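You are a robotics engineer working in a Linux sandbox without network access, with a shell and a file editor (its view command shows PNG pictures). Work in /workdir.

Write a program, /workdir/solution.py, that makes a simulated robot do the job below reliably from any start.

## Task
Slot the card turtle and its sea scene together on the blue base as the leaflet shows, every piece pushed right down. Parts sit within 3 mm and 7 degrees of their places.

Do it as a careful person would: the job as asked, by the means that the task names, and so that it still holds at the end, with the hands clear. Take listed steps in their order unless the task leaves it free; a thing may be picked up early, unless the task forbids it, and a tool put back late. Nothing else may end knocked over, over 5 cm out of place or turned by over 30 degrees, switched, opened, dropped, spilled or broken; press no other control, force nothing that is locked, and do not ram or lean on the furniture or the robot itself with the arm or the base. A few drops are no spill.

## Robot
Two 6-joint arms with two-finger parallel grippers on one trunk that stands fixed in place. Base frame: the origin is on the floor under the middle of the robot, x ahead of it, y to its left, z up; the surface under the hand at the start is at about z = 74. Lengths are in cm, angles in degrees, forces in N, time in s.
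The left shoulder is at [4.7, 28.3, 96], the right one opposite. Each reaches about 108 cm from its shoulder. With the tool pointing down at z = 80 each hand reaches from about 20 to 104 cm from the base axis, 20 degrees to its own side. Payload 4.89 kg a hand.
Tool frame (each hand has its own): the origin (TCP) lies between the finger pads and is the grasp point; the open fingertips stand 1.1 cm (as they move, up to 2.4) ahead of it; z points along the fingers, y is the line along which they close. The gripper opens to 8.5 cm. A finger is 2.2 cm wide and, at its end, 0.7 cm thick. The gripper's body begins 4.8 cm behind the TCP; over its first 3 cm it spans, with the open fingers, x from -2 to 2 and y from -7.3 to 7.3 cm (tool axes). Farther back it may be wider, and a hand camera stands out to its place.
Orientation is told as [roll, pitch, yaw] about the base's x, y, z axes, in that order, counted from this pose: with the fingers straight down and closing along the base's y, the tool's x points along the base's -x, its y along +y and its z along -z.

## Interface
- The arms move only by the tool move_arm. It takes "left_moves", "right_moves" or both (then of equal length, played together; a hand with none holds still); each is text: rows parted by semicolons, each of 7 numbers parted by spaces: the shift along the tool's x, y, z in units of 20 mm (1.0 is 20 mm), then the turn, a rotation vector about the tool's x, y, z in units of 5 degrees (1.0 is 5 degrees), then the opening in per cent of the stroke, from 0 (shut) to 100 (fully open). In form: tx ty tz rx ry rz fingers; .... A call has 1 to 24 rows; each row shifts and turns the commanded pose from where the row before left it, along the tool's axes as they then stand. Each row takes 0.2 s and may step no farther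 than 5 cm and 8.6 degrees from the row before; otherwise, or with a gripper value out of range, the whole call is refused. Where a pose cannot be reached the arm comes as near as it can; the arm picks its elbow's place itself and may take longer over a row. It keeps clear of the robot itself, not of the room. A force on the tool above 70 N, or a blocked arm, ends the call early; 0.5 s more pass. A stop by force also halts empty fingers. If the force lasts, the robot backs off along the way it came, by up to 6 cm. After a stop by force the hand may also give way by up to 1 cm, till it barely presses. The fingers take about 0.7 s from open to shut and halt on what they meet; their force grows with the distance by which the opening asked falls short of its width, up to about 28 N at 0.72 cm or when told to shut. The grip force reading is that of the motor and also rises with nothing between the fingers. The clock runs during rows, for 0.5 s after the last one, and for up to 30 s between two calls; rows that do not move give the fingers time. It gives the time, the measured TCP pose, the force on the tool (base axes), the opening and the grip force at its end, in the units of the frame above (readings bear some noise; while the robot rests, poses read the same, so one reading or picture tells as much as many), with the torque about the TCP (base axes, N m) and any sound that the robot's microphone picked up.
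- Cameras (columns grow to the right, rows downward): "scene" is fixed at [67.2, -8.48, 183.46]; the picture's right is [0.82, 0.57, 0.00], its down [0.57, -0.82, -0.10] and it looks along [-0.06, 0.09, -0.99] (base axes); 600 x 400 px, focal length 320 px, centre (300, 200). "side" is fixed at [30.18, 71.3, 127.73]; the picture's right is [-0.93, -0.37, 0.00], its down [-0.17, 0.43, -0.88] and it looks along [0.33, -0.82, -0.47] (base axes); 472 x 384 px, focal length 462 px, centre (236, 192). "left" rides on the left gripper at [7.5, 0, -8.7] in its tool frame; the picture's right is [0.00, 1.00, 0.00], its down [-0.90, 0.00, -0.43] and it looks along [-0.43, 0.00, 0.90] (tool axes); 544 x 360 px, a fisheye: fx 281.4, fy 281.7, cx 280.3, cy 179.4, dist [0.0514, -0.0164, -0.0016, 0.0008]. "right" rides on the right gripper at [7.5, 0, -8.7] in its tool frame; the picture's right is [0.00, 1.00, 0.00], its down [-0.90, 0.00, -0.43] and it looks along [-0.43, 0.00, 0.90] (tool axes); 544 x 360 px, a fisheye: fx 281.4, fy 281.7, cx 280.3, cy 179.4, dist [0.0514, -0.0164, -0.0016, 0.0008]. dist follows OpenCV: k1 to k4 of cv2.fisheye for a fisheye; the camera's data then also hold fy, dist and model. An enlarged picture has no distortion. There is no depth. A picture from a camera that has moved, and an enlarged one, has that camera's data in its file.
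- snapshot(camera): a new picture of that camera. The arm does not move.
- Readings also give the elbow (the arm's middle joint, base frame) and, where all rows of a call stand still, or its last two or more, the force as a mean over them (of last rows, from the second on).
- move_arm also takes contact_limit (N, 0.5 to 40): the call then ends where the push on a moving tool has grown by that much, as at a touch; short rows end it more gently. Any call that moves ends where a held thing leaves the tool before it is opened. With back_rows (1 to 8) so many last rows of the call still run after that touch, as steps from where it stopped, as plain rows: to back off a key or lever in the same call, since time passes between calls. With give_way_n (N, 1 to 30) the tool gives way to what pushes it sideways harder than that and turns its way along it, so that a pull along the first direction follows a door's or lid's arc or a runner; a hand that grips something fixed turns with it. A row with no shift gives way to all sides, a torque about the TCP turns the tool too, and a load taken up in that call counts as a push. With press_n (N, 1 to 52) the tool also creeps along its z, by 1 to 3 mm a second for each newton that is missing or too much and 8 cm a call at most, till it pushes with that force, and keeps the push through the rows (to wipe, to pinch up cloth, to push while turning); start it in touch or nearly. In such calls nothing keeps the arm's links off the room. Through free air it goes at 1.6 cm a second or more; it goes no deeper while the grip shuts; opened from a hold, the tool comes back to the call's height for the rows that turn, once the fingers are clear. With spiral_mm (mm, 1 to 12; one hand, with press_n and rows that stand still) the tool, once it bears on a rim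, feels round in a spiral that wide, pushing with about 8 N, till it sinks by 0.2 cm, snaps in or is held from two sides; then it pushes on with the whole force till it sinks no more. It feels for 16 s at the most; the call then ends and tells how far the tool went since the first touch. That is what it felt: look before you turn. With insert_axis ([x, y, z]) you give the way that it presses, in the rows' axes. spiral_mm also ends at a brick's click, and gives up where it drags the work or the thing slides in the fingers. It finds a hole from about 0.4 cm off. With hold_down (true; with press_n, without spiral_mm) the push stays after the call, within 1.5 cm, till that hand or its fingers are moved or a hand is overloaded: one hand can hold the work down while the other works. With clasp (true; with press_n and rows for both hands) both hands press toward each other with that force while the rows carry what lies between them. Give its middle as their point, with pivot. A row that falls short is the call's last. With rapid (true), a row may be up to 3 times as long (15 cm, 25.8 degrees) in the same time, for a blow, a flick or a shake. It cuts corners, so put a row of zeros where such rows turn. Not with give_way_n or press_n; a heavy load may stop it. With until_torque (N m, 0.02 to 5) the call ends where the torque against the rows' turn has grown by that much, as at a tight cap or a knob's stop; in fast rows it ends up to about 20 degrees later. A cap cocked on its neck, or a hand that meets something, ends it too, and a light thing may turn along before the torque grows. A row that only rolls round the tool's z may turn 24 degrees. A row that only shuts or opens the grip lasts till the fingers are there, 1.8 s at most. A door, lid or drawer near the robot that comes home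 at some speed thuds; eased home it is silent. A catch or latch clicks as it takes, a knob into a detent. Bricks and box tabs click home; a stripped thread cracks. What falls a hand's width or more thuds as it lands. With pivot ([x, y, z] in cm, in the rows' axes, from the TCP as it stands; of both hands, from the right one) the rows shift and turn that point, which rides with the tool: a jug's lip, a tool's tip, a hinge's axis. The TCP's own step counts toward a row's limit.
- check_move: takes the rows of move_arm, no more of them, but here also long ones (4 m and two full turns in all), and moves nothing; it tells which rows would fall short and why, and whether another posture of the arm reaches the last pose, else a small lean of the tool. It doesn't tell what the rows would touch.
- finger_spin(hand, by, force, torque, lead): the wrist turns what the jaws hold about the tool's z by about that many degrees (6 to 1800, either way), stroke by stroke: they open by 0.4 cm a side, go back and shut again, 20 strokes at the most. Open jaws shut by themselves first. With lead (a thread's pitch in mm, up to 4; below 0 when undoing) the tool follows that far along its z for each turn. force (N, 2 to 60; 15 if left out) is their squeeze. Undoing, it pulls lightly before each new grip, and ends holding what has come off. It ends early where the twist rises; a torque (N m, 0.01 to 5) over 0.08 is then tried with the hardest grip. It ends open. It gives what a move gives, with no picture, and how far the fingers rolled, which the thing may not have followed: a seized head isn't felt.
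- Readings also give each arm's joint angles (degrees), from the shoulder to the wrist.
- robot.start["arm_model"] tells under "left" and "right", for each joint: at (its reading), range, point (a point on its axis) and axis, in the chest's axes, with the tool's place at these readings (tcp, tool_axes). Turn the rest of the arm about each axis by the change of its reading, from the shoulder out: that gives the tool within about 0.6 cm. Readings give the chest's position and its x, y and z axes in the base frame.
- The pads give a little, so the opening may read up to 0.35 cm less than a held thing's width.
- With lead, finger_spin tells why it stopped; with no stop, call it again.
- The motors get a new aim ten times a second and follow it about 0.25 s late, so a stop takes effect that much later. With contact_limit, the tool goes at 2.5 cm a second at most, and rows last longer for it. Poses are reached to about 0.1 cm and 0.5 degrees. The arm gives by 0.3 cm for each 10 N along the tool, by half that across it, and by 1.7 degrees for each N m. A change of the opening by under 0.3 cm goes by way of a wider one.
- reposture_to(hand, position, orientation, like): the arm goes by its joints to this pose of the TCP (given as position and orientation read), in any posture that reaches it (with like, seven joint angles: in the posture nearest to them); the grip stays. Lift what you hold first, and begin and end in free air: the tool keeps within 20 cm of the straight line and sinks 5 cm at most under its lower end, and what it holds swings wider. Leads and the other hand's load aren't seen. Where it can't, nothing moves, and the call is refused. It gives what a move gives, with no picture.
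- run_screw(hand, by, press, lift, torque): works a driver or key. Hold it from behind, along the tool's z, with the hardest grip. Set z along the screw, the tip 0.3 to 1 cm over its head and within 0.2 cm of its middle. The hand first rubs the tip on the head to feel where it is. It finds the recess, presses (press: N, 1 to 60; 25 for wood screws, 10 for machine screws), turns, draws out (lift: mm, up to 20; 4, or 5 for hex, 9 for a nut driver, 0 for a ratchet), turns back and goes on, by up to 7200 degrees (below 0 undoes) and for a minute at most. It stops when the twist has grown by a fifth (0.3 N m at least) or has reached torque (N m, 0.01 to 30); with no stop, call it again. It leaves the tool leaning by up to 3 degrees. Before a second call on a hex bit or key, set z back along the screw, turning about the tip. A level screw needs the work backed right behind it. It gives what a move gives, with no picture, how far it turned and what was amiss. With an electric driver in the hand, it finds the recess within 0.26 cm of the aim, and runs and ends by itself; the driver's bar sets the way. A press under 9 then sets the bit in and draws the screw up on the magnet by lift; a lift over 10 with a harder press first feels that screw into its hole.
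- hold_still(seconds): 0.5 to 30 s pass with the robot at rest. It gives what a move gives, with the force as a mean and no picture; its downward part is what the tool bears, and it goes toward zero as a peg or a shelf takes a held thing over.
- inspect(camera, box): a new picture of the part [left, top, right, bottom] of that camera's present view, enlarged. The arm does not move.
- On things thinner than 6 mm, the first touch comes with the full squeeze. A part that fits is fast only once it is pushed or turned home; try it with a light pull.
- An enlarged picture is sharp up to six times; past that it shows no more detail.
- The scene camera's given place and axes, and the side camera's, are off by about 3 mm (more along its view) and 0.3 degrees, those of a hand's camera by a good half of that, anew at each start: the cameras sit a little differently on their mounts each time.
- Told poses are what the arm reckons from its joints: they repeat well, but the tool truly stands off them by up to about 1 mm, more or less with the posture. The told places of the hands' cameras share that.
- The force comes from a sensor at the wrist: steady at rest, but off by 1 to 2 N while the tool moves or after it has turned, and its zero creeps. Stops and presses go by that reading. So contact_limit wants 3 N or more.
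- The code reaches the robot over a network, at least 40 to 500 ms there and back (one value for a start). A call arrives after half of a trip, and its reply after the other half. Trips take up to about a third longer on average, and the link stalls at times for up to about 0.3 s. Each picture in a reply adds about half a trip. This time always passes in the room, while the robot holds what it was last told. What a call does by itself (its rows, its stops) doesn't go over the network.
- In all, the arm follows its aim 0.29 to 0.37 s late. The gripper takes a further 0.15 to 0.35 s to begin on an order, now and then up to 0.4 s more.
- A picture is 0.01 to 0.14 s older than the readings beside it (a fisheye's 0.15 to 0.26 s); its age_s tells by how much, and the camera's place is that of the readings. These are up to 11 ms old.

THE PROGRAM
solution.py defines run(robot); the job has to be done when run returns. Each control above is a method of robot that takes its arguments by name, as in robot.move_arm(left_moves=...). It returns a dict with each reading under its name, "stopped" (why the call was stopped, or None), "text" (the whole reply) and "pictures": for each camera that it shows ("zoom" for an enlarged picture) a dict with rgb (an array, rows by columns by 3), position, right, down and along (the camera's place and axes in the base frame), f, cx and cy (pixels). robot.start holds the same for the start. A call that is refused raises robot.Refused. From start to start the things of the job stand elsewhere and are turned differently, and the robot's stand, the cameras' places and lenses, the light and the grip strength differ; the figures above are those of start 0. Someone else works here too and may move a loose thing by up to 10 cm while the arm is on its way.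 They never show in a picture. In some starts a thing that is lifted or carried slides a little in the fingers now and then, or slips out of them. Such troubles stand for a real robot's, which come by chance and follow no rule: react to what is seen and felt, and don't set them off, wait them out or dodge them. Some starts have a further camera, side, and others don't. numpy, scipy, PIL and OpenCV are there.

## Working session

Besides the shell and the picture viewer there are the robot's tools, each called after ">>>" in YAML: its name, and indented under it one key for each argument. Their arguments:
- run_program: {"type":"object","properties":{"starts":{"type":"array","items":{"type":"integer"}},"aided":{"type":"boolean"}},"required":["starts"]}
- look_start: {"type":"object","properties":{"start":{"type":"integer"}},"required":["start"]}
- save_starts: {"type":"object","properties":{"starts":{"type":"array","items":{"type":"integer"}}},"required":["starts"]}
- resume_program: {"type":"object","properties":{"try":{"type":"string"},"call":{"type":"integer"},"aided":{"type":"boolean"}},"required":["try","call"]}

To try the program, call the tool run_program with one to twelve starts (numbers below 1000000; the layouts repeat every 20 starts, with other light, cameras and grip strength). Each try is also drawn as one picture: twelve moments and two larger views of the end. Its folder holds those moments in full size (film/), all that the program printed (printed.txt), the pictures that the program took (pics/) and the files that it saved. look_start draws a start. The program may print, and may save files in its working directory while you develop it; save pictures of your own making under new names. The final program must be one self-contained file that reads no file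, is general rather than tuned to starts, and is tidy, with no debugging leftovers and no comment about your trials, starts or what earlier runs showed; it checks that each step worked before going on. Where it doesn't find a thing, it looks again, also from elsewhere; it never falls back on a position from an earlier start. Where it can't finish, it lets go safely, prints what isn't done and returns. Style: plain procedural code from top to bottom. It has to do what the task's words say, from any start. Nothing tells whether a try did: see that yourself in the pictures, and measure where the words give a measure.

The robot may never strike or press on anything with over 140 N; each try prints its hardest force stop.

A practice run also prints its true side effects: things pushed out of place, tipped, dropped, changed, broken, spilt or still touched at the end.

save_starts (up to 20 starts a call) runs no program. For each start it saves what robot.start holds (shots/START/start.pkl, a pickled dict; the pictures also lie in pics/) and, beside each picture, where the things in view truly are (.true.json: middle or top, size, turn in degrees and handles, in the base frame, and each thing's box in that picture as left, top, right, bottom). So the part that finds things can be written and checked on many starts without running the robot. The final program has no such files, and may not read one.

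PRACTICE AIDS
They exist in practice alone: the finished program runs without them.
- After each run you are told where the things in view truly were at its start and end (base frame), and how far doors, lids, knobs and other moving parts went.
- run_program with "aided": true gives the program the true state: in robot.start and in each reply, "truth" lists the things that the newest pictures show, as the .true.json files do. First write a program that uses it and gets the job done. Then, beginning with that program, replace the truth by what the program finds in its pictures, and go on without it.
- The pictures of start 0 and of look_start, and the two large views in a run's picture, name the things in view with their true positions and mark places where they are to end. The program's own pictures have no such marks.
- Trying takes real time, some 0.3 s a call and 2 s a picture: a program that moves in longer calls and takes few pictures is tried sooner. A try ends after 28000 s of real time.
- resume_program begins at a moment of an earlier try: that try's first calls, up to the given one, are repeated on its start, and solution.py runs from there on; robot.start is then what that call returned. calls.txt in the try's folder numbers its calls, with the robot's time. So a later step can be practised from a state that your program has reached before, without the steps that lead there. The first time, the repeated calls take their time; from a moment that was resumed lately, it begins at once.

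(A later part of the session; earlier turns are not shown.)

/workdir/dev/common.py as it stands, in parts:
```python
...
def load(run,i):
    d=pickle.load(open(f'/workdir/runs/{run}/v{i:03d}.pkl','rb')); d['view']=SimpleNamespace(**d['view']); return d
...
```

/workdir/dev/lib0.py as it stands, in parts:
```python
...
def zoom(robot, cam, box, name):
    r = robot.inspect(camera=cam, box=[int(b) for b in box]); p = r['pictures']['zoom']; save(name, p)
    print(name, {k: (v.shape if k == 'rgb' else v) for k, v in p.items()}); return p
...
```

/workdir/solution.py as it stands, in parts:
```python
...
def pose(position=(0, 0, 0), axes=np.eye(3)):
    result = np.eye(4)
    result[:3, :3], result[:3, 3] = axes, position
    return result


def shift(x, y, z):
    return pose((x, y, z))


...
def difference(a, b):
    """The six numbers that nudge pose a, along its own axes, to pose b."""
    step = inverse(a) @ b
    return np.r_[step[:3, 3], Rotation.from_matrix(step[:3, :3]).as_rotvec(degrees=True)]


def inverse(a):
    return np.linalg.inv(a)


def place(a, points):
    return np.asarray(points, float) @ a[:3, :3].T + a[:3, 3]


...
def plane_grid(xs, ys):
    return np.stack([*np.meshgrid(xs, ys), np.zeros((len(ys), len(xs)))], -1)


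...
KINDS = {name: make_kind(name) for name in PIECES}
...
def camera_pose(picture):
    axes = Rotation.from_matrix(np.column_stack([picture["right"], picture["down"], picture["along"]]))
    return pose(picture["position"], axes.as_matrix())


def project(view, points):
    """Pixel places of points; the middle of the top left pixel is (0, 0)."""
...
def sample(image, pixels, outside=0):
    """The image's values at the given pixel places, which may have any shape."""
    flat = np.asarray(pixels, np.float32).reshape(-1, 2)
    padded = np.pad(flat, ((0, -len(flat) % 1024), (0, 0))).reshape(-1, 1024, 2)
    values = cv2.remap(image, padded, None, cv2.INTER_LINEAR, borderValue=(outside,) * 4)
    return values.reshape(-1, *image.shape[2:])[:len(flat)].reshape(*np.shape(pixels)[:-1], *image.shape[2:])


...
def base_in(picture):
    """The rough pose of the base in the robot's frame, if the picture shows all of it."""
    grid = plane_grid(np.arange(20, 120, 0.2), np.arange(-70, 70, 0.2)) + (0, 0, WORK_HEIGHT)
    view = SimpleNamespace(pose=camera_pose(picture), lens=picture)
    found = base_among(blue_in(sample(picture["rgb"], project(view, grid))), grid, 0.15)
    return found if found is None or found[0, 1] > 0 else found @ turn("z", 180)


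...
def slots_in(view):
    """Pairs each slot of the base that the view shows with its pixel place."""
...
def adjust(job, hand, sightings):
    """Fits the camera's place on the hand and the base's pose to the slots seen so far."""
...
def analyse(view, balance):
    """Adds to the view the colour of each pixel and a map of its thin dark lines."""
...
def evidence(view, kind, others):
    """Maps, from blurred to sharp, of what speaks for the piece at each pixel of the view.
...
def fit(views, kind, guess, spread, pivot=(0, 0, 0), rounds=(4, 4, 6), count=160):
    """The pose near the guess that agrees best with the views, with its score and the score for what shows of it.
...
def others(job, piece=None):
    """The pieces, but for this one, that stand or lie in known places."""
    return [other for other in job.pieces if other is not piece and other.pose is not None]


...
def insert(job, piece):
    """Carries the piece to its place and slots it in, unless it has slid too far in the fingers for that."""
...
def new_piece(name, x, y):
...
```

View /tmp/v/fronts_a.png

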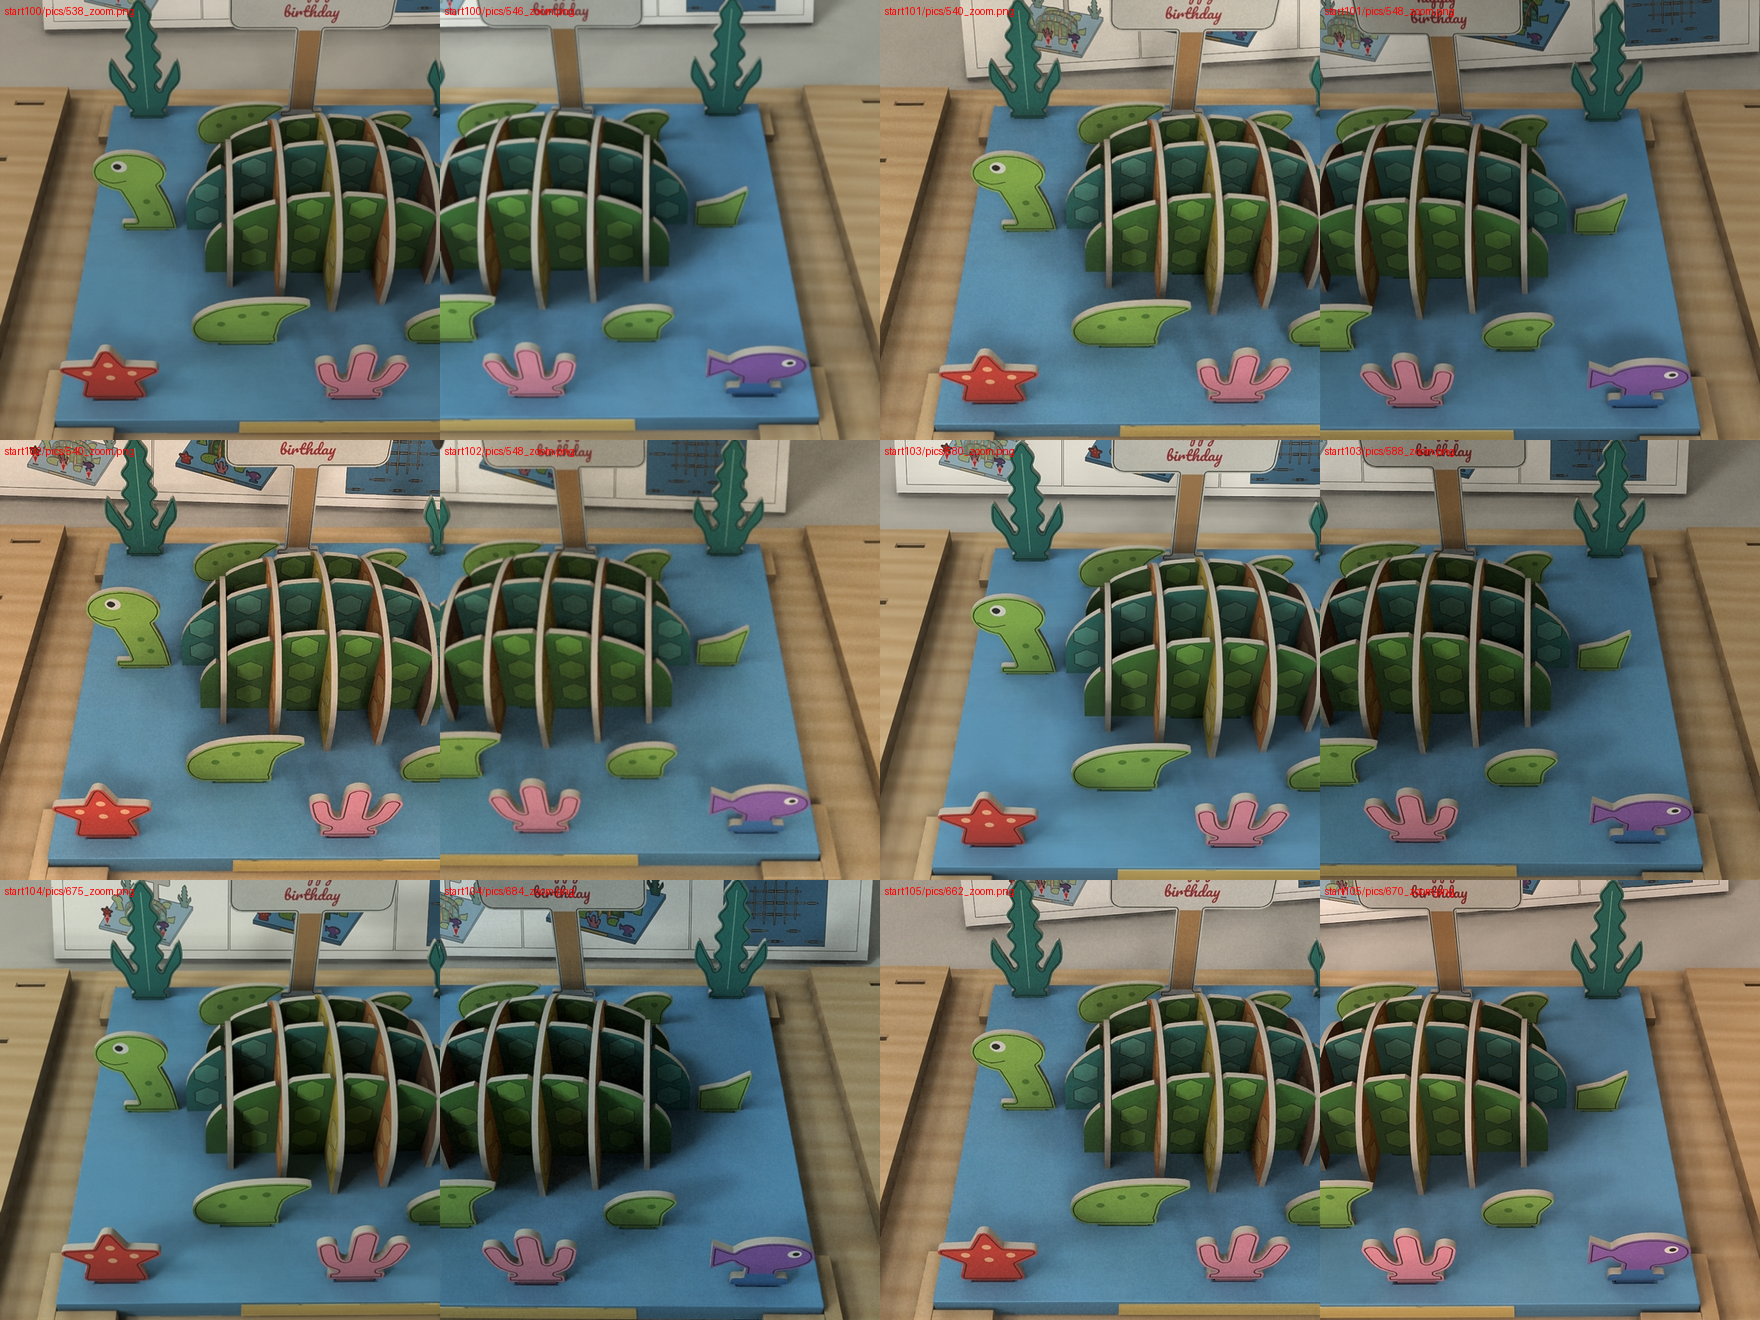

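View /tmp/v/fronts_b.png

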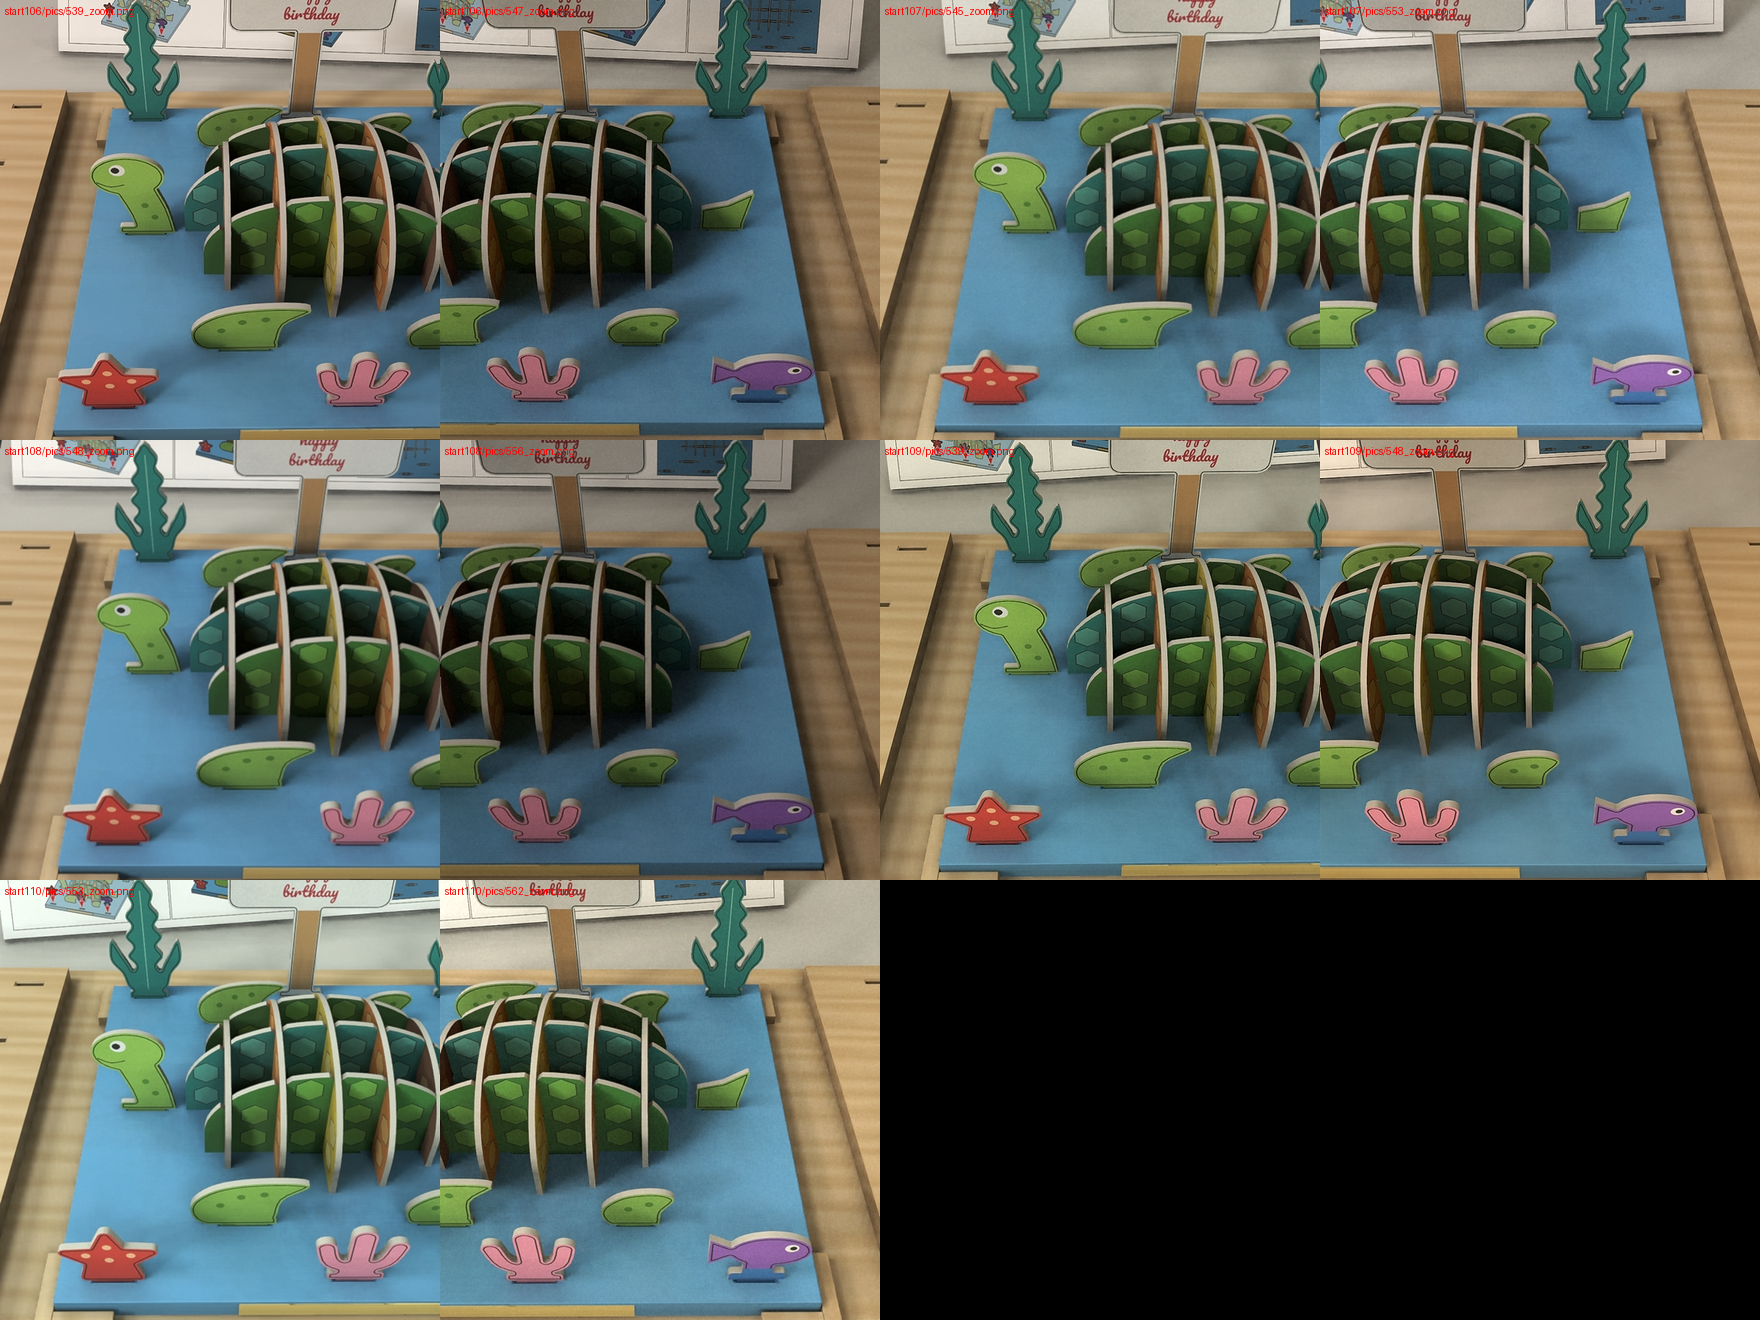

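```bash
cd /workdir; cat runs/042_start99/pics/609_zoom.json | head -c 700; echo; head -30 runs/042_start99/calls.txt | tr '\n' ';'; echo; ls runs/042_start99/pics | head -40 | tr '\n' ' '; echo; sed -n '/^def analyse/,/^def has_colour/p;/^def evidence/,/^$/p;/^def fit(/,/^$/p' solution.py | cut -c1-160
```

```text
{"position": [29.76, 13.05, 105.88], "right": [0.0036, 1.0, 0.0048], "down": [0.6362, -0.006, 0.7715], "along": [0.7715, 0.0003, -0.6362], "f": 783.0, "cx": 274.4, "cy": 417.0, "age_s": 0.172}
1 1.7 s move_arm;2 4.3 s move_arm;3 4.4 s snapshot;4 7.4 s move_arm;5 7.5 s inspect;6 11.4 s move_arm;7 11.5 s inspect;8 14.1 s move_arm;9 14.1 s inspect;10 17.4 s move_arm;11 17.5 s inspect;12 21.0 s move_arm;13 21.1 s inspect;14 25.6 s move_arm;15 25.6 s inspect;16 28.3 s move_arm;17 29.6 s move_arm;18 32.8 s move_arm;19 32.9 s inspect;20 37.0 s move_arm;21 37.1 s inspect;22 39.6 s move_arm;23 39.7 s inspect;24 42.9 s move_arm;25 42.9 s inspect;26 46.5 s move_arm;27 46.6 s inspect;28 51.0 s move_arm;29 51.1 s inspect;30 53.7 s move_arm;
000_left.json 000_left.png 000_right.json 000_right.png 000_scene.json 000_scene.png 000_side.json 000_side.png 003_scene.json 003_scene.png 005_zoom.json 005_zoom.png 008_zoom.json 008_zoom.png 010_zoom.json 010_zoom.png 013_zoom.json 013_zoom.png 015_zoom.json 015_zoom.png 018_zoom.json 018_zoom.png 023_zoom.json 023_zoom.png 025_zoom.json 025_zoom.png 028_zoom.json 028_zoom.png 030_zoom.json 030_zoom.png 033_zoom.json 033_zoom.png 035_zoom.json 035_zoom.png 041_zoom.json 041_zoom.png 045_zoom.json 045_zoom.png 048_zoom.json 048_zoom.png 
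def analyse(view, balance):
    """Adds to the view the colour of each pixel and a map of its thin dark lines."""
    level = np.log(cv2.GaussianBlur(np.float32(view.rgb), (0, 0), 0.9) * np.float32(balance) + 8)
    a, b = level[..., 0] - level[..., 1], level[..., 2] - level[..., :2].mean(-1)
    view.colour = 1 + np.argmin([(a - x) ** 2 + 0.5 * (b - y) ** 2 for _, x, y in HUES], 0)
    view.colour[(level.max(-1) < 3.7) | (has_colour(view, "white") & (level.mean(-1) < 4.75))] = 0
    # The light from the base makes the brown card look like wood, but there is no wood in front of the base.
    on_base = covered_by(view, along_line(np.array(rectangle(-13, 13, -11, 11) + [(-13, -11)]), 2))
    view.colour[on_base & has_colour(view, "wood")] = COLOURS.index("brown")
    # The sign's thin red writing blurs into its white card.
    view.colour[has_colour(view, "wood", "brown") & (a > 0.17) & (a + b > -0.03) & (level.mean(-1) > 4.65)] = COLOURS.index("pink")
    grey = np.log(cv2.GaussianBlur(np.float32(view.rgb).max(-1), (0, 0), 0.7) + 8)
    darker = cv2.morphologyEx(grey, cv2.MORPH_BLACKHAT, cv2.getStructuringElement(cv2.MORPH_ELLIPSE, (7, 7)))
    view.lines = np.maximum(darker - 0.03, 0)


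def likeness(kind, other):
    """How far the other kind's paint may pass for this kind's, from 0 to 1."""
    colours, others_colours = set(kind.paints[0].colours), set(other.paints[0].colours)
    return 1.0 if colours & others_colours else 0.65 * any(group & colours and group & others_colours for group in ALIKE)


def has_colour(view, *names):
def evidence(view, kind, others):
    """Maps, from blurred to sharp, of what speaks for the piece at each pixel of the view.

def fit(views, kind, guess, spread, pivot=(0, 0, 0), rounds=(4, 4, 6), count=160):
    """The pose near the guess that agrees best with the views, with its score and the score for what shows of it.
```

```bash
cd /workdir; cat > dev/t_measure.py <<'E'
import sys, glob, json, importlib.util, numpy as np
from multiprocessing import Pool
from types import SimpleNamespace as NS
from PIL import Image
sys.dont_write_bytecode=True
spec=importlib.util.spec_from_file_location('S','/workdir/solution.py'); S=importlib.util.module_from_spec(spec); spec.loader.exec_module(S)
def pic(f):
    j=json.load(open(f[:-3]+'json')); j['rgb']=np.array(Image.open(f).convert('RGB')); return j
def one(s):
    d=f'/workdir/runs/042_start{s}/pics/'
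    zs=sorted(glob.glob(d+'*zoom.png'))
    base=S.base_in(pic(d+'003_scene.png'))
    job=NS(base=dict.fromkeys(S.HANDS,base),mount_error=dict.fromkeys(S.HANDS,np.eye(4)),balance={})
    def view(f,h):
        p=pic(f); told=S.camera_pose(p); return NS(rgb=p['rgb'],lens=p,told=told,pose=S.inverse(job.base[h])@told@job.mount_error[h])
    k=0
    for h in S.HANDS:
        sights=[]
        while len(sights)<6:
            v=view(zs[k],h); k+=1; pairs=S.slots_in(v)
            if len(pairs)>=9: sights.append((v,pairs)); miss=S.adjust(job,h,sights)
        board=S.plane_grid(range(-10,11),range(-9,10)).reshape(-1,3)
        job.balance[h]=S.BASE_BLUE/np.median(np.concatenate([S.sample(v.rgb,S.project(v,board)) for v,_ in sights]),0)
    pieces=[S.new_piece(*e) for e in S.LEAFLET]
    for p in pieces: p.pose=p.place
    job.pieces=pieces
    views=[]
    for f in zs[-9:]:
        p=pic(f)
        if p['f']<900:
            h='left' if S.place(S.inverse(base),p['position'])[0]<0 else 'right'
            v=view(f,h); S.analyse(v,job.balance[h]); views.append(v)
    views=views[-4:]; out=[]
    for p in pieces[-6:]:
        ev=[S.evidence(v,p.kind,S.others(job,p)) for v in views]
        r=S.fit(ev,p.kind,p.place,(0.25,0.3,0.2,3,3,3))
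        c=S.shift(*p.kind.middle); e=S.difference(p.place@c,r.pose@c)
        out.append('%s %.1fmm (up %.1f) %.1fdeg q%.1f'%(p.kind.name[:4],10*np.linalg.norm(e[:3]),10*e[1],np.linalg.norm(e[3:]),r.quality))
    return '%d v%d '%(s,len(views))+' | '.join(out)
with Pool(6) as P:
    for l in P.map(one,range(99,111)): print(l)
E
OMP_NUM_THREADS=1 OPENBLAS_NUM_THREADS=1 timeout 500 python dev/t_measure.py; md5sum solution.py; cmp solution.py runs/042_start99/solution.py && echo same
```

```text
99 v4 sign 0.9mm (up -0.2) 0.5deg q1.6 | seaw 1.0mm (up -0.2) 0.7deg q1.6 | seaw 0.6mm (up -0.1) 0.8deg q1.6 | cora 1.1mm (up -1.0) 3.8deg q1.3 | star 0.8mm (up -0.6) 3.3deg q1.2 | fish 0.8mm (up -0.6) 2.0deg q1.3
100 v4 sign 1.6mm (up -1.1) 0.5deg q1.5 | seaw 0.7mm (up -0.4) 0.8deg q1.6 | seaw 0.6mm (up -0.3) 0.8deg q1.6 | cora 1.7mm (up -1.6) 4.0deg q1.3 | star 1.4mm (up -1.4) 3.2deg q1.2 | fish 1.1mm (up -0.8) 2.1deg q1.2
101 v4 sign 2.3mm (up -0.4) 2.0deg q1.6 | seaw 0.4mm (up -0.1) 0.8deg q1.6 | seaw 0.9mm (up -0.5) 0.9deg q1.6 | cora 1.4mm (up -1.0) 3.8deg q1.3 | star 1.2mm (up -0.6) 3.1deg q1.2 | fish 1.6mm (up -0.7) 1.9deg q1.3
102 v4 sign 0.6mm (up 0.0) 0.1deg q1.4 | seaw 1.0mm (up 0.2) 0.6deg q1.6 | seaw 0.6mm (up 0.1) 0.9deg q1.5 | cora 1.2mm (up -1.0) 4.2deg q1.2 | star 0.8mm (up -0.6) 3.1deg q1.1 | fish 0.9mm (up -0.8) 2.1deg q1.3
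103 v4 sign 0.6mm (up -0.3) 0.3deg q1.7 | seaw 0.8mm (up -0.2) 0.7deg q1.6 | seaw 1.0mm (up -0.3) 0.9deg q1.6 | cora 1.0mm (up -1.0) 3.2deg q1.4 | star 0.9mm (up -0.7) 2.9deg q1.2 | fish 0.5mm (up -0.3) 2.0deg q1.3
104 v4 sign 1.7mm (up -0.8) 1.1deg q1.5 | seaw 0.7mm (up -0.5) 1.0deg q1.6 | seaw 0.8mm (up -0.2) 0.9deg q1.6 | cora 1.2mm (up -1.2) 4.2deg q1.4 | star 1.3mm (up -1.3) 3.2deg q1.3 | fish 1.4mm (up -0.7) 2.0deg q1.3
105 v4 sign 1.5mm (up -1.1) 0.3deg q1.7 | seaw 0.1mm (up -0.1) 0.7deg q1.6 | seaw 1.3mm (up -0.8) 0.9deg q1.6 | cora 1.6mm (up -1.5) 4.4deg q1.4 | star 1.1mm (up -0.8) 2.8deg q1.3 | fish 0.9mm (up -0.5) 1.9deg q1.3
106 v4 sign 1.6mm (up -0.6) 0.3deg q1.7 | seaw 0.8mm (up -0.2) 0.5deg q1.4 | seaw 0.6mm (up -0.1) 1.0deg q1.5 | cora 1.4mm (up -1.0) 3.2deg q1.4 | star 1.1mm (up -0.7) 3.4deg q1.2 | fish 1.9mm (up -1.6) 1.6deg q1.3
107 v4 sign 1.1mm (up -0.8) 1.5deg q1.6 | seaw 2.9mm (up -0.3) 3.5deg q1.6 | seaw 0.8mm (up -0.2) 0.8deg q1.6 | cora 1.2mm (up -1.1) 3.8deg q1.3 | star 0.8mm (up -0.8) 2.8deg q1.2 | fish 1.1mm (up -0.3) 1.9deg q1.2
108 v4 sign 2.2mm (up -0.5) 3.0deg q1.6 | seaw 0.6mm (up -0.0) 1.0deg q1.6 | seaw 0.6mm (up 0.1) 0.6deg q1.6 | cora 1.2mm (up -1.2) 3.4deg q1.4 | star 1.1mm (up -0.9) 3.8deg q1.2 | fish 0.8mm (up -0.3) 2.1deg q1.4
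109 v4 sign 0.8mm (up -0.6) 0.1deg q1.8 | seaw 0.1mm (up 0.0) 0.7deg q1.5 | seaw 0.9mm (up -0.6) 0.7deg q1.5 | cora 0.8mm (up -0.0) 2.7deg q1.3 | star 0.6mm (up -0.6) 3.2deg q1.2 | fish 1.4mm (up -1.3) 2.2deg q1.3
110 v4 sign 1.1mm (up -0.4) 0.3deg q1.6 | seaw 0.4mm (up -0.1) 0.7deg q1.6 | seaw 1.0mm (up -0.2) 0.6deg q1.6 | cora 0.8mm (up -0.7) 3.2deg q1.3 | star 0.8mm (up -0.8) 2.4deg q1.3 | fish 0.5mm (up -0.1) 1.8deg q1.3
7816b158dd4ead9467f84317a4e3ce33  solution.py
same
```

```bash
cd /workdir; cat dev/tilts.py; timeout 120 python dev/tilts.py 2>&1 | tail -30 | cut -c1-250; python - <<'E'
import sys; sys.dont_write_bytecode=True
sys.path.insert(0,'.')
import solution as S
for n in ('sign','seaweed','head'): 
    k=S.KINDS[n]; print(n,k.middle,k.outline.min(0),k.outline.max(0),k.area.mean(0))
E
sed -n '/^def fit(/,/^def best_fits/p' solution.py
```

```text
import sys,pickle,glob
for r in sorted(glob.glob('/workdir/runs/%s_start*'%sys.argv[1])):
    last={}
    for f in sorted(glob.glob(r+'/v*.pkl')):
        d=pickle.load(open(f,'rb'))
        cur=d['state']['cur']; cur=d['state']['pieces'][cur]['kind'] if cur is not None else None
        now={(t['name'],round(t['centre'][1]/3)):t for t in d['truth'] or [] if t['tilt']>0}
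        for k,t in now.items():
            if last.get(k,{}).get('tilt')!=t['tilt']: print(r[-11:],f[-7:-4],d['tag'],cur,'|',t['name'],t['centre'],t['tilt'])
        last.update(now)
Traceback (most recent call last):
  File "/workdir/dev/tilts.py", line 2, in <module>
    for r in sorted(glob.glob('/workdir/runs/%s_start*'%sys.argv[1])):
                                                        ~~~~~~~~^^^
IndexError: list index out of range
sign [4.4408921e-16 5.1200000e+00 0.0000000e+00] [-5.2  -0.96  0.  ] [ 5.2 11.2  0. ] [2.87113193e-16 7.54884048e+00 0.00000000e+00]
seaweed [4.4408921e-16 4.2800000e+00 0.0000000e+00] [-2.4  -0.96  0.  ] [2.4  9.52 0.  ] [3.19142076e-16 3.62305085e+00 0.00000000e+00]
head [-0.52  2.56  0.  ] [-2.68 -0.96  0.  ] [1.64 6.08 0.  ] [-0.24715789  2.83368421  0.        ]
def fit(views, kind, guess, spread, pivot=(0, 0, 0), rounds=(4, 4, 6), count=160):
    """The pose near the guess that agrees best with the views, with its score and the score for what shows of it.

    The spread tells how far off the guess may be along and about the piece's own axes at the pivot.
    """
    random = np.random.default_rng(0)
    before, after = guess @ shift(*pivot), shift(*-np.asarray(pivot, float))
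    mean, scatter = np.zeros(6), np.eye(6)
    for sharpness in np.repeat([0, 1, 2], rounds):
        tries = np.r_[[mean], random.multivariate_normal(mean, scatter, count)]
        scores = match(views, sharpness, kind, before @ nudges(tries * spread) @ after)[0]
        best = tries[np.argsort(0.001 * (tries ** 2).sum(1) - scores)[:count // 8]]
        scatter = 0.25 * scatter + 0.75 * (best - mean).T @ (best - mean) / len(best)
        mean = best.mean(0)
    result = before @ nudge(mean * spread) @ after
    (score,), (visible,) = match(views, 2, kind, result[None])
    return SimpleNamespace(kind=kind, pose=result, score=score, quality=score / max(visible, 0.15))


def best_fits(views, kind, poses, spread, count):
```

```bash
cd /workdir; cat > dev/t_tilt2.py <<'E'
import sys,pickle,glob,os
from multiprocessing import Pool
def one(r):
    fs=sorted(glob.glob(r+'/v*.pkl')); out=[]; last={}
    if not fs or not pickle.load(open(fs[-1],'rb')).get('truth'): return out
    for f in fs[-30:]:
        d=pickle.load(open(f,'rb'))
        cur=d['state']['cur']; cur=d['state']['pieces'][cur]['kind'] if cur is not None else None
        for t in d['truth'] or []:
            if ('seaweed' in t['name'] or 'sign' in t['name']) and 0<t['tilt']<9:
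                k=(t['name'],round(t['centre'][1]/3))
                if last.get(k)!=t['tilt']: out.append((r[11:],f[-7:-4],d['tag'],cur,t['name'],t['centre'],t['tilt']))
                last[k]=t['tilt']
    return out
with Pool(8) as P:
    for o in P.map(one,sorted(glob.glob('runs/0[12]*_start*'))):
        for l in o: print(*l)
E
timeout 200 python dev/t_tilt2.py | cut -c1-200 | tail -50; grep -h "fit looks_seated \(sign\|seaweed\)" runs/0{25,28,32,37,38,41}_*/printed.txt | sed 's/  */ /g' | cut -c1-120 | head -70
```

```text
 957 fit looks_seated seaweed [ 0.03 0.03 0. -3. 0. 0.2 ] q 1.69 s 1.20 v83
1133 fit looks_seated seaweed [-0.23 -0.15 0. -0.8 0. 0.75] q 1.68 s 1.06 v95
1142 fit looks_seated seaweed [-0.09 -0.23 0. -0.48 0. -0.62] q 1.69 s 0.68 v96
1107 fit looks_seated seaweed [-0.05 -0. 0. -3.61 0. -0.01] q 1.64 s 1.19 v89
1132 fit looks_seated seaweed [-0.1 0.03 0. -2.95 0. -0.14] q 1.69 s 0.78 v92
1135 fit looks_seated seaweed [-0.01 -0.04 0. -2.83 0. 0.04] q 1.66 s 1.20 v93
 897 fit looks_seated seaweed [-0.16 -0.01 0. -2.74 0. -0.37] q 1.81 s 1.21 v77
1379 fit looks_seated seaweed [ 0.03 0. 0. -3.98 0. 0.12] q 1.67 s 1.21 v112
1384 fit looks_seated seaweed [ 0.18 0.24 0. -2.49 0. -0.15] q 1.86 s 0.85 v113
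1388 fit looks_seated seaweed [ 0.01 0.4 0. -2.56 0. 0.08] q 1.91 s 0.62 v114
1789 fit looks_seated sign [-0.08 1.03 0. 9.83 0. -2.58] q -0.72 s -0.36 v134
1811 fit looks_seated sign [-0.08 -0.44 0. 24.56 0. -1.08] q -0.01 s -0.00 v137
1816 fit looks_seated sign [ 0.04 -0.14 0. 14.89 0. -0.14] q -0.00 s -0.00 v138
1286 fit looks_seated seaweed [ 0.03 0.03 0. -3.01 0. -0.04] q 1.72 s 1.24 v105
1151 fit looks_seated seaweed [-0.02 -0.02 0. -3.4 0. -0.08] q 1.73 s 1.25 v88
1177 fit looks_seated seaweed [-0.07 0.04 0. -3.01 0. -0.24] q 1.71 s 0.79 v91
1201 fit looks_seated seaweed [-0.03 -0.01 0. -3.11 0. -0. ] q 1.72 s 1.25 v103
 957 fit looks_seated seaweed [-0. -0. 0. -3.92 0. -0.11] q 1.74 s 1.28 v88
 978 fit looks_seated seaweed [-0.04 -0.02 0. -3.09 0. -0.3 ] q 1.77 s 0.84 v91
1653 fit looks_seated sign [-0.01 -0.24 0. -0.38 0. -0.05] q 1.29 s 0.76 v130
1053 fit looks_seated seaweed [-0.02 -0.04 0. -3.62 0. 0.15] q 1.70 s 1.20 v99
1057 fit looks_seated seaweed [ 0.04 0.11 0. -2.69 0. 0.16] q 1.73 s 0.79 v100
1451 fit looks_seated seaweed [ 0.01 0.07 0. -3.75 0. 0.09] q 1.74 s 1.26 v122
1458 fit looks_seated seaweed [ 0.11 0.24 0. -2.58 0. -0.19] q 1.85 s 0.86 v124
1462 fit looks_seated seaweed [-0. 0.56 0. -2.48 0. 0.08] q 1.78 s 0.60 v125multiprocessing.pool.RemoteTraceback: 
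"""
Traceback (most recent call last):
  File "/workdir/dev/t_tilt2.py", line 8, in one
    cur=d['state']['cur']; cur=d['state']['pieces'][cur]['kind'] if cur is not None else None
        ~^^^^^^^^^
KeyError: 'state'
"""

The above exception was the direct cause of the following exception:

Traceback (most recent call last):
  File "/workdir/dev/t_tilt2.py", line 16, in <module>
    for o in P.map(one,sorted(glob.glob('runs/0[12]*_start*'))):
             ~~~~~^^^^^^^^^^^^^^^^^^^^^^^^^^^^^^^^^^^^^^^^^^^^^
KeyError: 'state'
```

```bash
cd /workdir; cat > dev/t_measure2.py <<'E'
exec(open('/workdir/dev/t_measure.py').read().split('def one')[0])
import pickle
def one(r):
    fs=sorted(glob.glob(r+'/v*.pkl'))[-10:]
    ds=[pickle.load(open(f,'rb')) for f in fs]
    ds=[d for d in ds if d['tag']=='inspect_all photograph']
    if len(ds)<4: return None
    pieces=[S.new_piece(*e) for e in S.LEAFLET]
    for p in pieces: p.pose=p.place
    job=NS(pieces=pieces); views=[]
    for d in ds:
        if d['view']['lens']['f']<900:
            v=NS(**d['view']); S.analyse(v,d['balance']); views.append(v)
    out=[]
    for p in pieces[-6:-3]:
        ev=[S.evidence(v,p.kind,S.others(job,p)) for v in views]
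        res=S.fit(ev,p.kind,p.place,(0.25,0.3,0.2,3,3,3))
        c=S.shift(*p.kind.middle); e=S.difference(p.place@c,res.pose@c)
        out.append('%s z%5.2f lean%5.1f%s'%(p.kind.name[:4],e[2],e[3],'*' if abs(e[3])>1.9 else ' '))
    return r[5:]+' v%d '%len(views)+' | '.join(out)
if __name__=='__main__':
  with Pool(8) as P:
    for l in P.map(one,sorted(sum([glob.glob('runs/0%d_start*'%n) for n in (28,32,37,38,41)],[]))):
        if l: print(l)
E
OMP_NUM_THREADS=1 OPENBLAS_NUM_THREADS=1 timeout 300 python dev/t_measure2.py
```

```text
(no output)
```

```bash
cd /workdir; sed -i "s/cur=d\['state'\]\['cur'\]; cur=d\['state'\]\['pieces'\]\[cur\]\['kind'\] if cur is not None else None/st=d.get('state') or {}; cur=st.get('cur'); cur=st['pieces'][cur]['kind'] if cur is not None else None/; s/d\['tag'\]/d.get('tag')/" dev/t_tilt2.py; timeout 200 python dev/t_tilt2.py | cut -c1-200 | tail -40; python - <<'E'
import pickle,glob
for f in sorted(glob.glob('runs/041_start88/v*.pkl'))[-10:]: print(f,repr(pickle.load(open(f,'rb'))['tag']))
E
```

```text
art12 176 build insert observe seaweed seaweed frond [79.0, -18.7, 83.7] 1
art19 120 build insert observe seaweed seaweed frond [64.3, 17.9, 80.7] 3
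art15 085 build insert observe coral seaweed frond [74.4, -13.7, 80.7] 3
art17 068 build insert observe seaweed seaweed frond [74.2, -13.7, 83.7] 1
art19 068 build insert observe seaweed seaweed frond [64.3, 17.8, 80.7] 3
art24 103 build find_in_slot sign seaweed frond [80.8, 26.7, 80.7] 3
art24 110 build insert observe seaweed seaweed frond [79.3, 17.8, 80.7] 3
art27 076 build insert observe sign seaweed frond [75.8, -20.3, 80.7] 2
art27 077 build sign seaweed frond [75.8, -20.3, 80.7] 3
art27 092 build insert observe coral seaweed frond [74.2, -8.8, 80.7] 1
runs/041_start88/v091.pkl 'build'
runs/041_start88/v092.pkl 'build find_in_slot'
runs/041_start88/v093.pkl 'build insert observe'
runs/041_start88/v094.pkl 'build'
runs/041_start88/v095.pkl 'inspect_all'
runs/041_start88/v096.pkl 'inspect_all'
runs/041_start88/v097.pkl 'inspect_all'
runs/041_start88/v098.pkl 'inspect_all'
runs/041_start88/v099.pkl 'inspect_all'
runs/041_start88/v100.pkl 'final'
```

```bash
cd /workdir; sed -i "s/'inspect_all photograph'/'inspect_all'/" dev/t_measure2.py; OMP_NUM_THREADS=1 OPENBLAS_NUM_THREADS=1 timeout 300 python dev/t_measure2.py
```

```text
028_start40 v4 sign z-0.03 lean -0.0  | seaw z-0.32 lean -3.4* | seaw z 0.03 lean -0.5 
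028_start41 v4 sign z-0.05 lean  0.3  | seaw z-0.01 lean -0.6  | seaw z-0.03 lean -0.6 
028_start42 v4 sign z 0.07 lean -0.0  | seaw z-0.19 lean -3.4* | seaw z 0.02 lean -0.7 
028_start43 v4 sign z 0.10 lean  0.4  | seaw z 0.07 lean -0.8  | seaw z 0.10 lean -0.8 
028_start45 v4 sign z 0.01 lean -0.1  | seaw z 0.02 lean -0.8  | seaw z-0.01 lean -0.7 
028_start46 v4 sign z-0.02 lean  0.3  | seaw z-0.01 lean -0.6  | seaw z-0.02 lean -0.5 
028_start48 v4 sign z-0.05 lean  0.4  | seaw z-0.06 lean -0.7  | seaw z-0.05 lean -0.5 
028_start50 v4 sign z-0.03 lean  0.1  | seaw z 0.01 lean -0.6  | seaw z 0.00 lean -0.5 
028_start51 v4 sign z 0.04 lean  0.5  | seaw z 0.04 lean -0.5  | seaw z 0.03 lean -0.6 
032_start49 v4 sign z-0.12 lean  0.2  | seaw z-0.14 lean -0.5  | seaw z-0.09 lean -0.5 
032_start54 v4 sign z-0.02 lean  0.6  | seaw z-0.04 lean -0.6  | seaw z-0.08 lean -0.8 
032_start55 v4 sign z-0.06 lean  0.1  | seaw z 0.01 lean -0.6  | seaw z-0.00 lean -0.5 
032_start56 v4 sign z-0.07 lean  0.1  | seaw z-0.07 lean -0.6  | seaw z-0.06 lean -0.7 
032_start58 v4 sign z 0.03 lean  0.3  | seaw z 0.04 lean -0.6  | seaw z 0.04 lean -0.7 
032_start59 v4 sign z 0.01 lean  0.3  | seaw z-0.06 lean -0.8  | seaw z 0.05 lean -0.6 
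032_start60 v4 sign z-0.19 lean -0.2  | seaw z-0.14 lean -0.3  | seaw z-0.10 lean -0.5 
037_start63 v4 sign z-0.02 lean  0.1  | seaw z-0.04 lean -0.9  | seaw z-0.05 lean -0.8 
037_start64 v4 sign z-0.05 lean  0.2  | seaw z-0.03 lean -0.8  | seaw z-0.06 lean -0.6 
037_start65 v4 sign z-0.03 lean -0.0  | seaw z-0.01 lean -0.6  | seaw z 0.01 lean -0.5 
037_start66 v4 sign z-0.07 lean -0.1  | seaw z-0.08 lean -0.7  | seaw z-0.09 lean -0.6 
037_start67 v4 sign z-0.05 lean  0.2  | seaw z-0.04 lean -0.6  | seaw z-0.01 lean -0.6 
037_start69 v4 sign z 0.00 lean -0.1  | seaw z-0.26 lean -3.5* | seaw z 0.05 lean -0.6 
037_start70 v4 sign z-0.08 lean  0.2  | seaw z-0.07 lean -0.6  | seaw z-0.06 lean -0.5 
037_start71 v4 sign z-0.09 lean -0.2  | seaw z-0.10 lean -0.6  | seaw z-0.07 lean -0.5 
037_start72 v4 sign z 0.21 lean  2.9* | seaw z-0.11 lean -0.6  | seaw z-0.08 lean -0.5 
037_start73 v4 sign z-0.01 lean  0.3  | seaw z 0.04 lean -0.7  | seaw z-0.06 lean -0.8 
037_start74 v4 sign z-0.02 lean -0.3  | seaw z-0.03 lean -0.7  | seaw z 0.03 lean -0.7 
038_start75 v4 sign z 0.02 lean  0.2  | seaw z-0.04 lean -0.8  | seaw z 0.04 lean -0.7 
038_start76 v4 sign z-0.00 lean  0.2  | seaw z-0.02 lean -0.8  | seaw z 0.00 lean -0.9 
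038_start77 v4 sign z-0.02 lean  0.2  | seaw z-0.09 lean -0.6  | seaw z 0.00 lean -0.6 
038_start78 v4 sign z-0.04 lean  0.2  | seaw z-0.26 lean -3.5* | seaw z-0.03 lean -0.7 
038_start79 v4 sign z-0.08 lean -0.2  | seaw z-0.07 lean -0.5  | seaw z-0.09 lean -0.7 
038_start80 v4 sign z-0.03 lean  0.3  | seaw z-0.04 lean -0.7  | seaw z-0.05 lean -0.8 
038_start81 v4 sign z 0.02 lean  0.2  | seaw z 0.01 lean -0.5  | seaw z 0.07 lean -0.6 
038_start83 v4 sign z-0.04 lean  0.1  | seaw z-0.34 lean -3.5* | seaw z-0.06 lean -0.8 
038_start84 v4 sign z-0.00 lean  0.2  | seaw z-0.05 lean -0.8  | seaw z 0.01 lean -0.6 
038_start86 v4 sign z-0.00 lean -0.1  | seaw z-0.07 lean -0.6  | seaw z-0.25 lean -3.4*
041_start88 v4 sign z-0.08 lean  0.0  | seaw z-0.10 lean -0.6  | seaw z-0.14 lean -0.9 
041_start89 v4 sign z-0.06 lean  0.0  | seaw z-0.05 lean -0.7  | seaw z-0.05 lean -0.7 
041_start90 v4 sign z-0.00 lean  0.1  | seaw z-0.05 lean -0.7  | seaw z 0.07 lean -0.5 
041_start91 v4 sign z-0.11 lean  0.2  | seaw z-0.14 lean -0.7  | seaw z-0.13 lean -0.5 
041_start92 v4 sign z-0.11 lean -0.0  | seaw z-0.10 lean -0.6  | seaw z-0.09 lean -0.7 
041_start93 v4 sign z-0.07 lean  0.2  | seaw z-0.14 lean -0.7  | seaw z-0.05 lean -0.6 
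041_start94 v4 sign z-0.00 lean -0.1  | seaw z-0.03 lean -0.7  | seaw z-0.05 lean -0.8 
041_start96 v4 sign z-0.17 lean -1.2  | seaw z-0.08 lean -0.7  | seaw z-0.03 lean -0.6 
```

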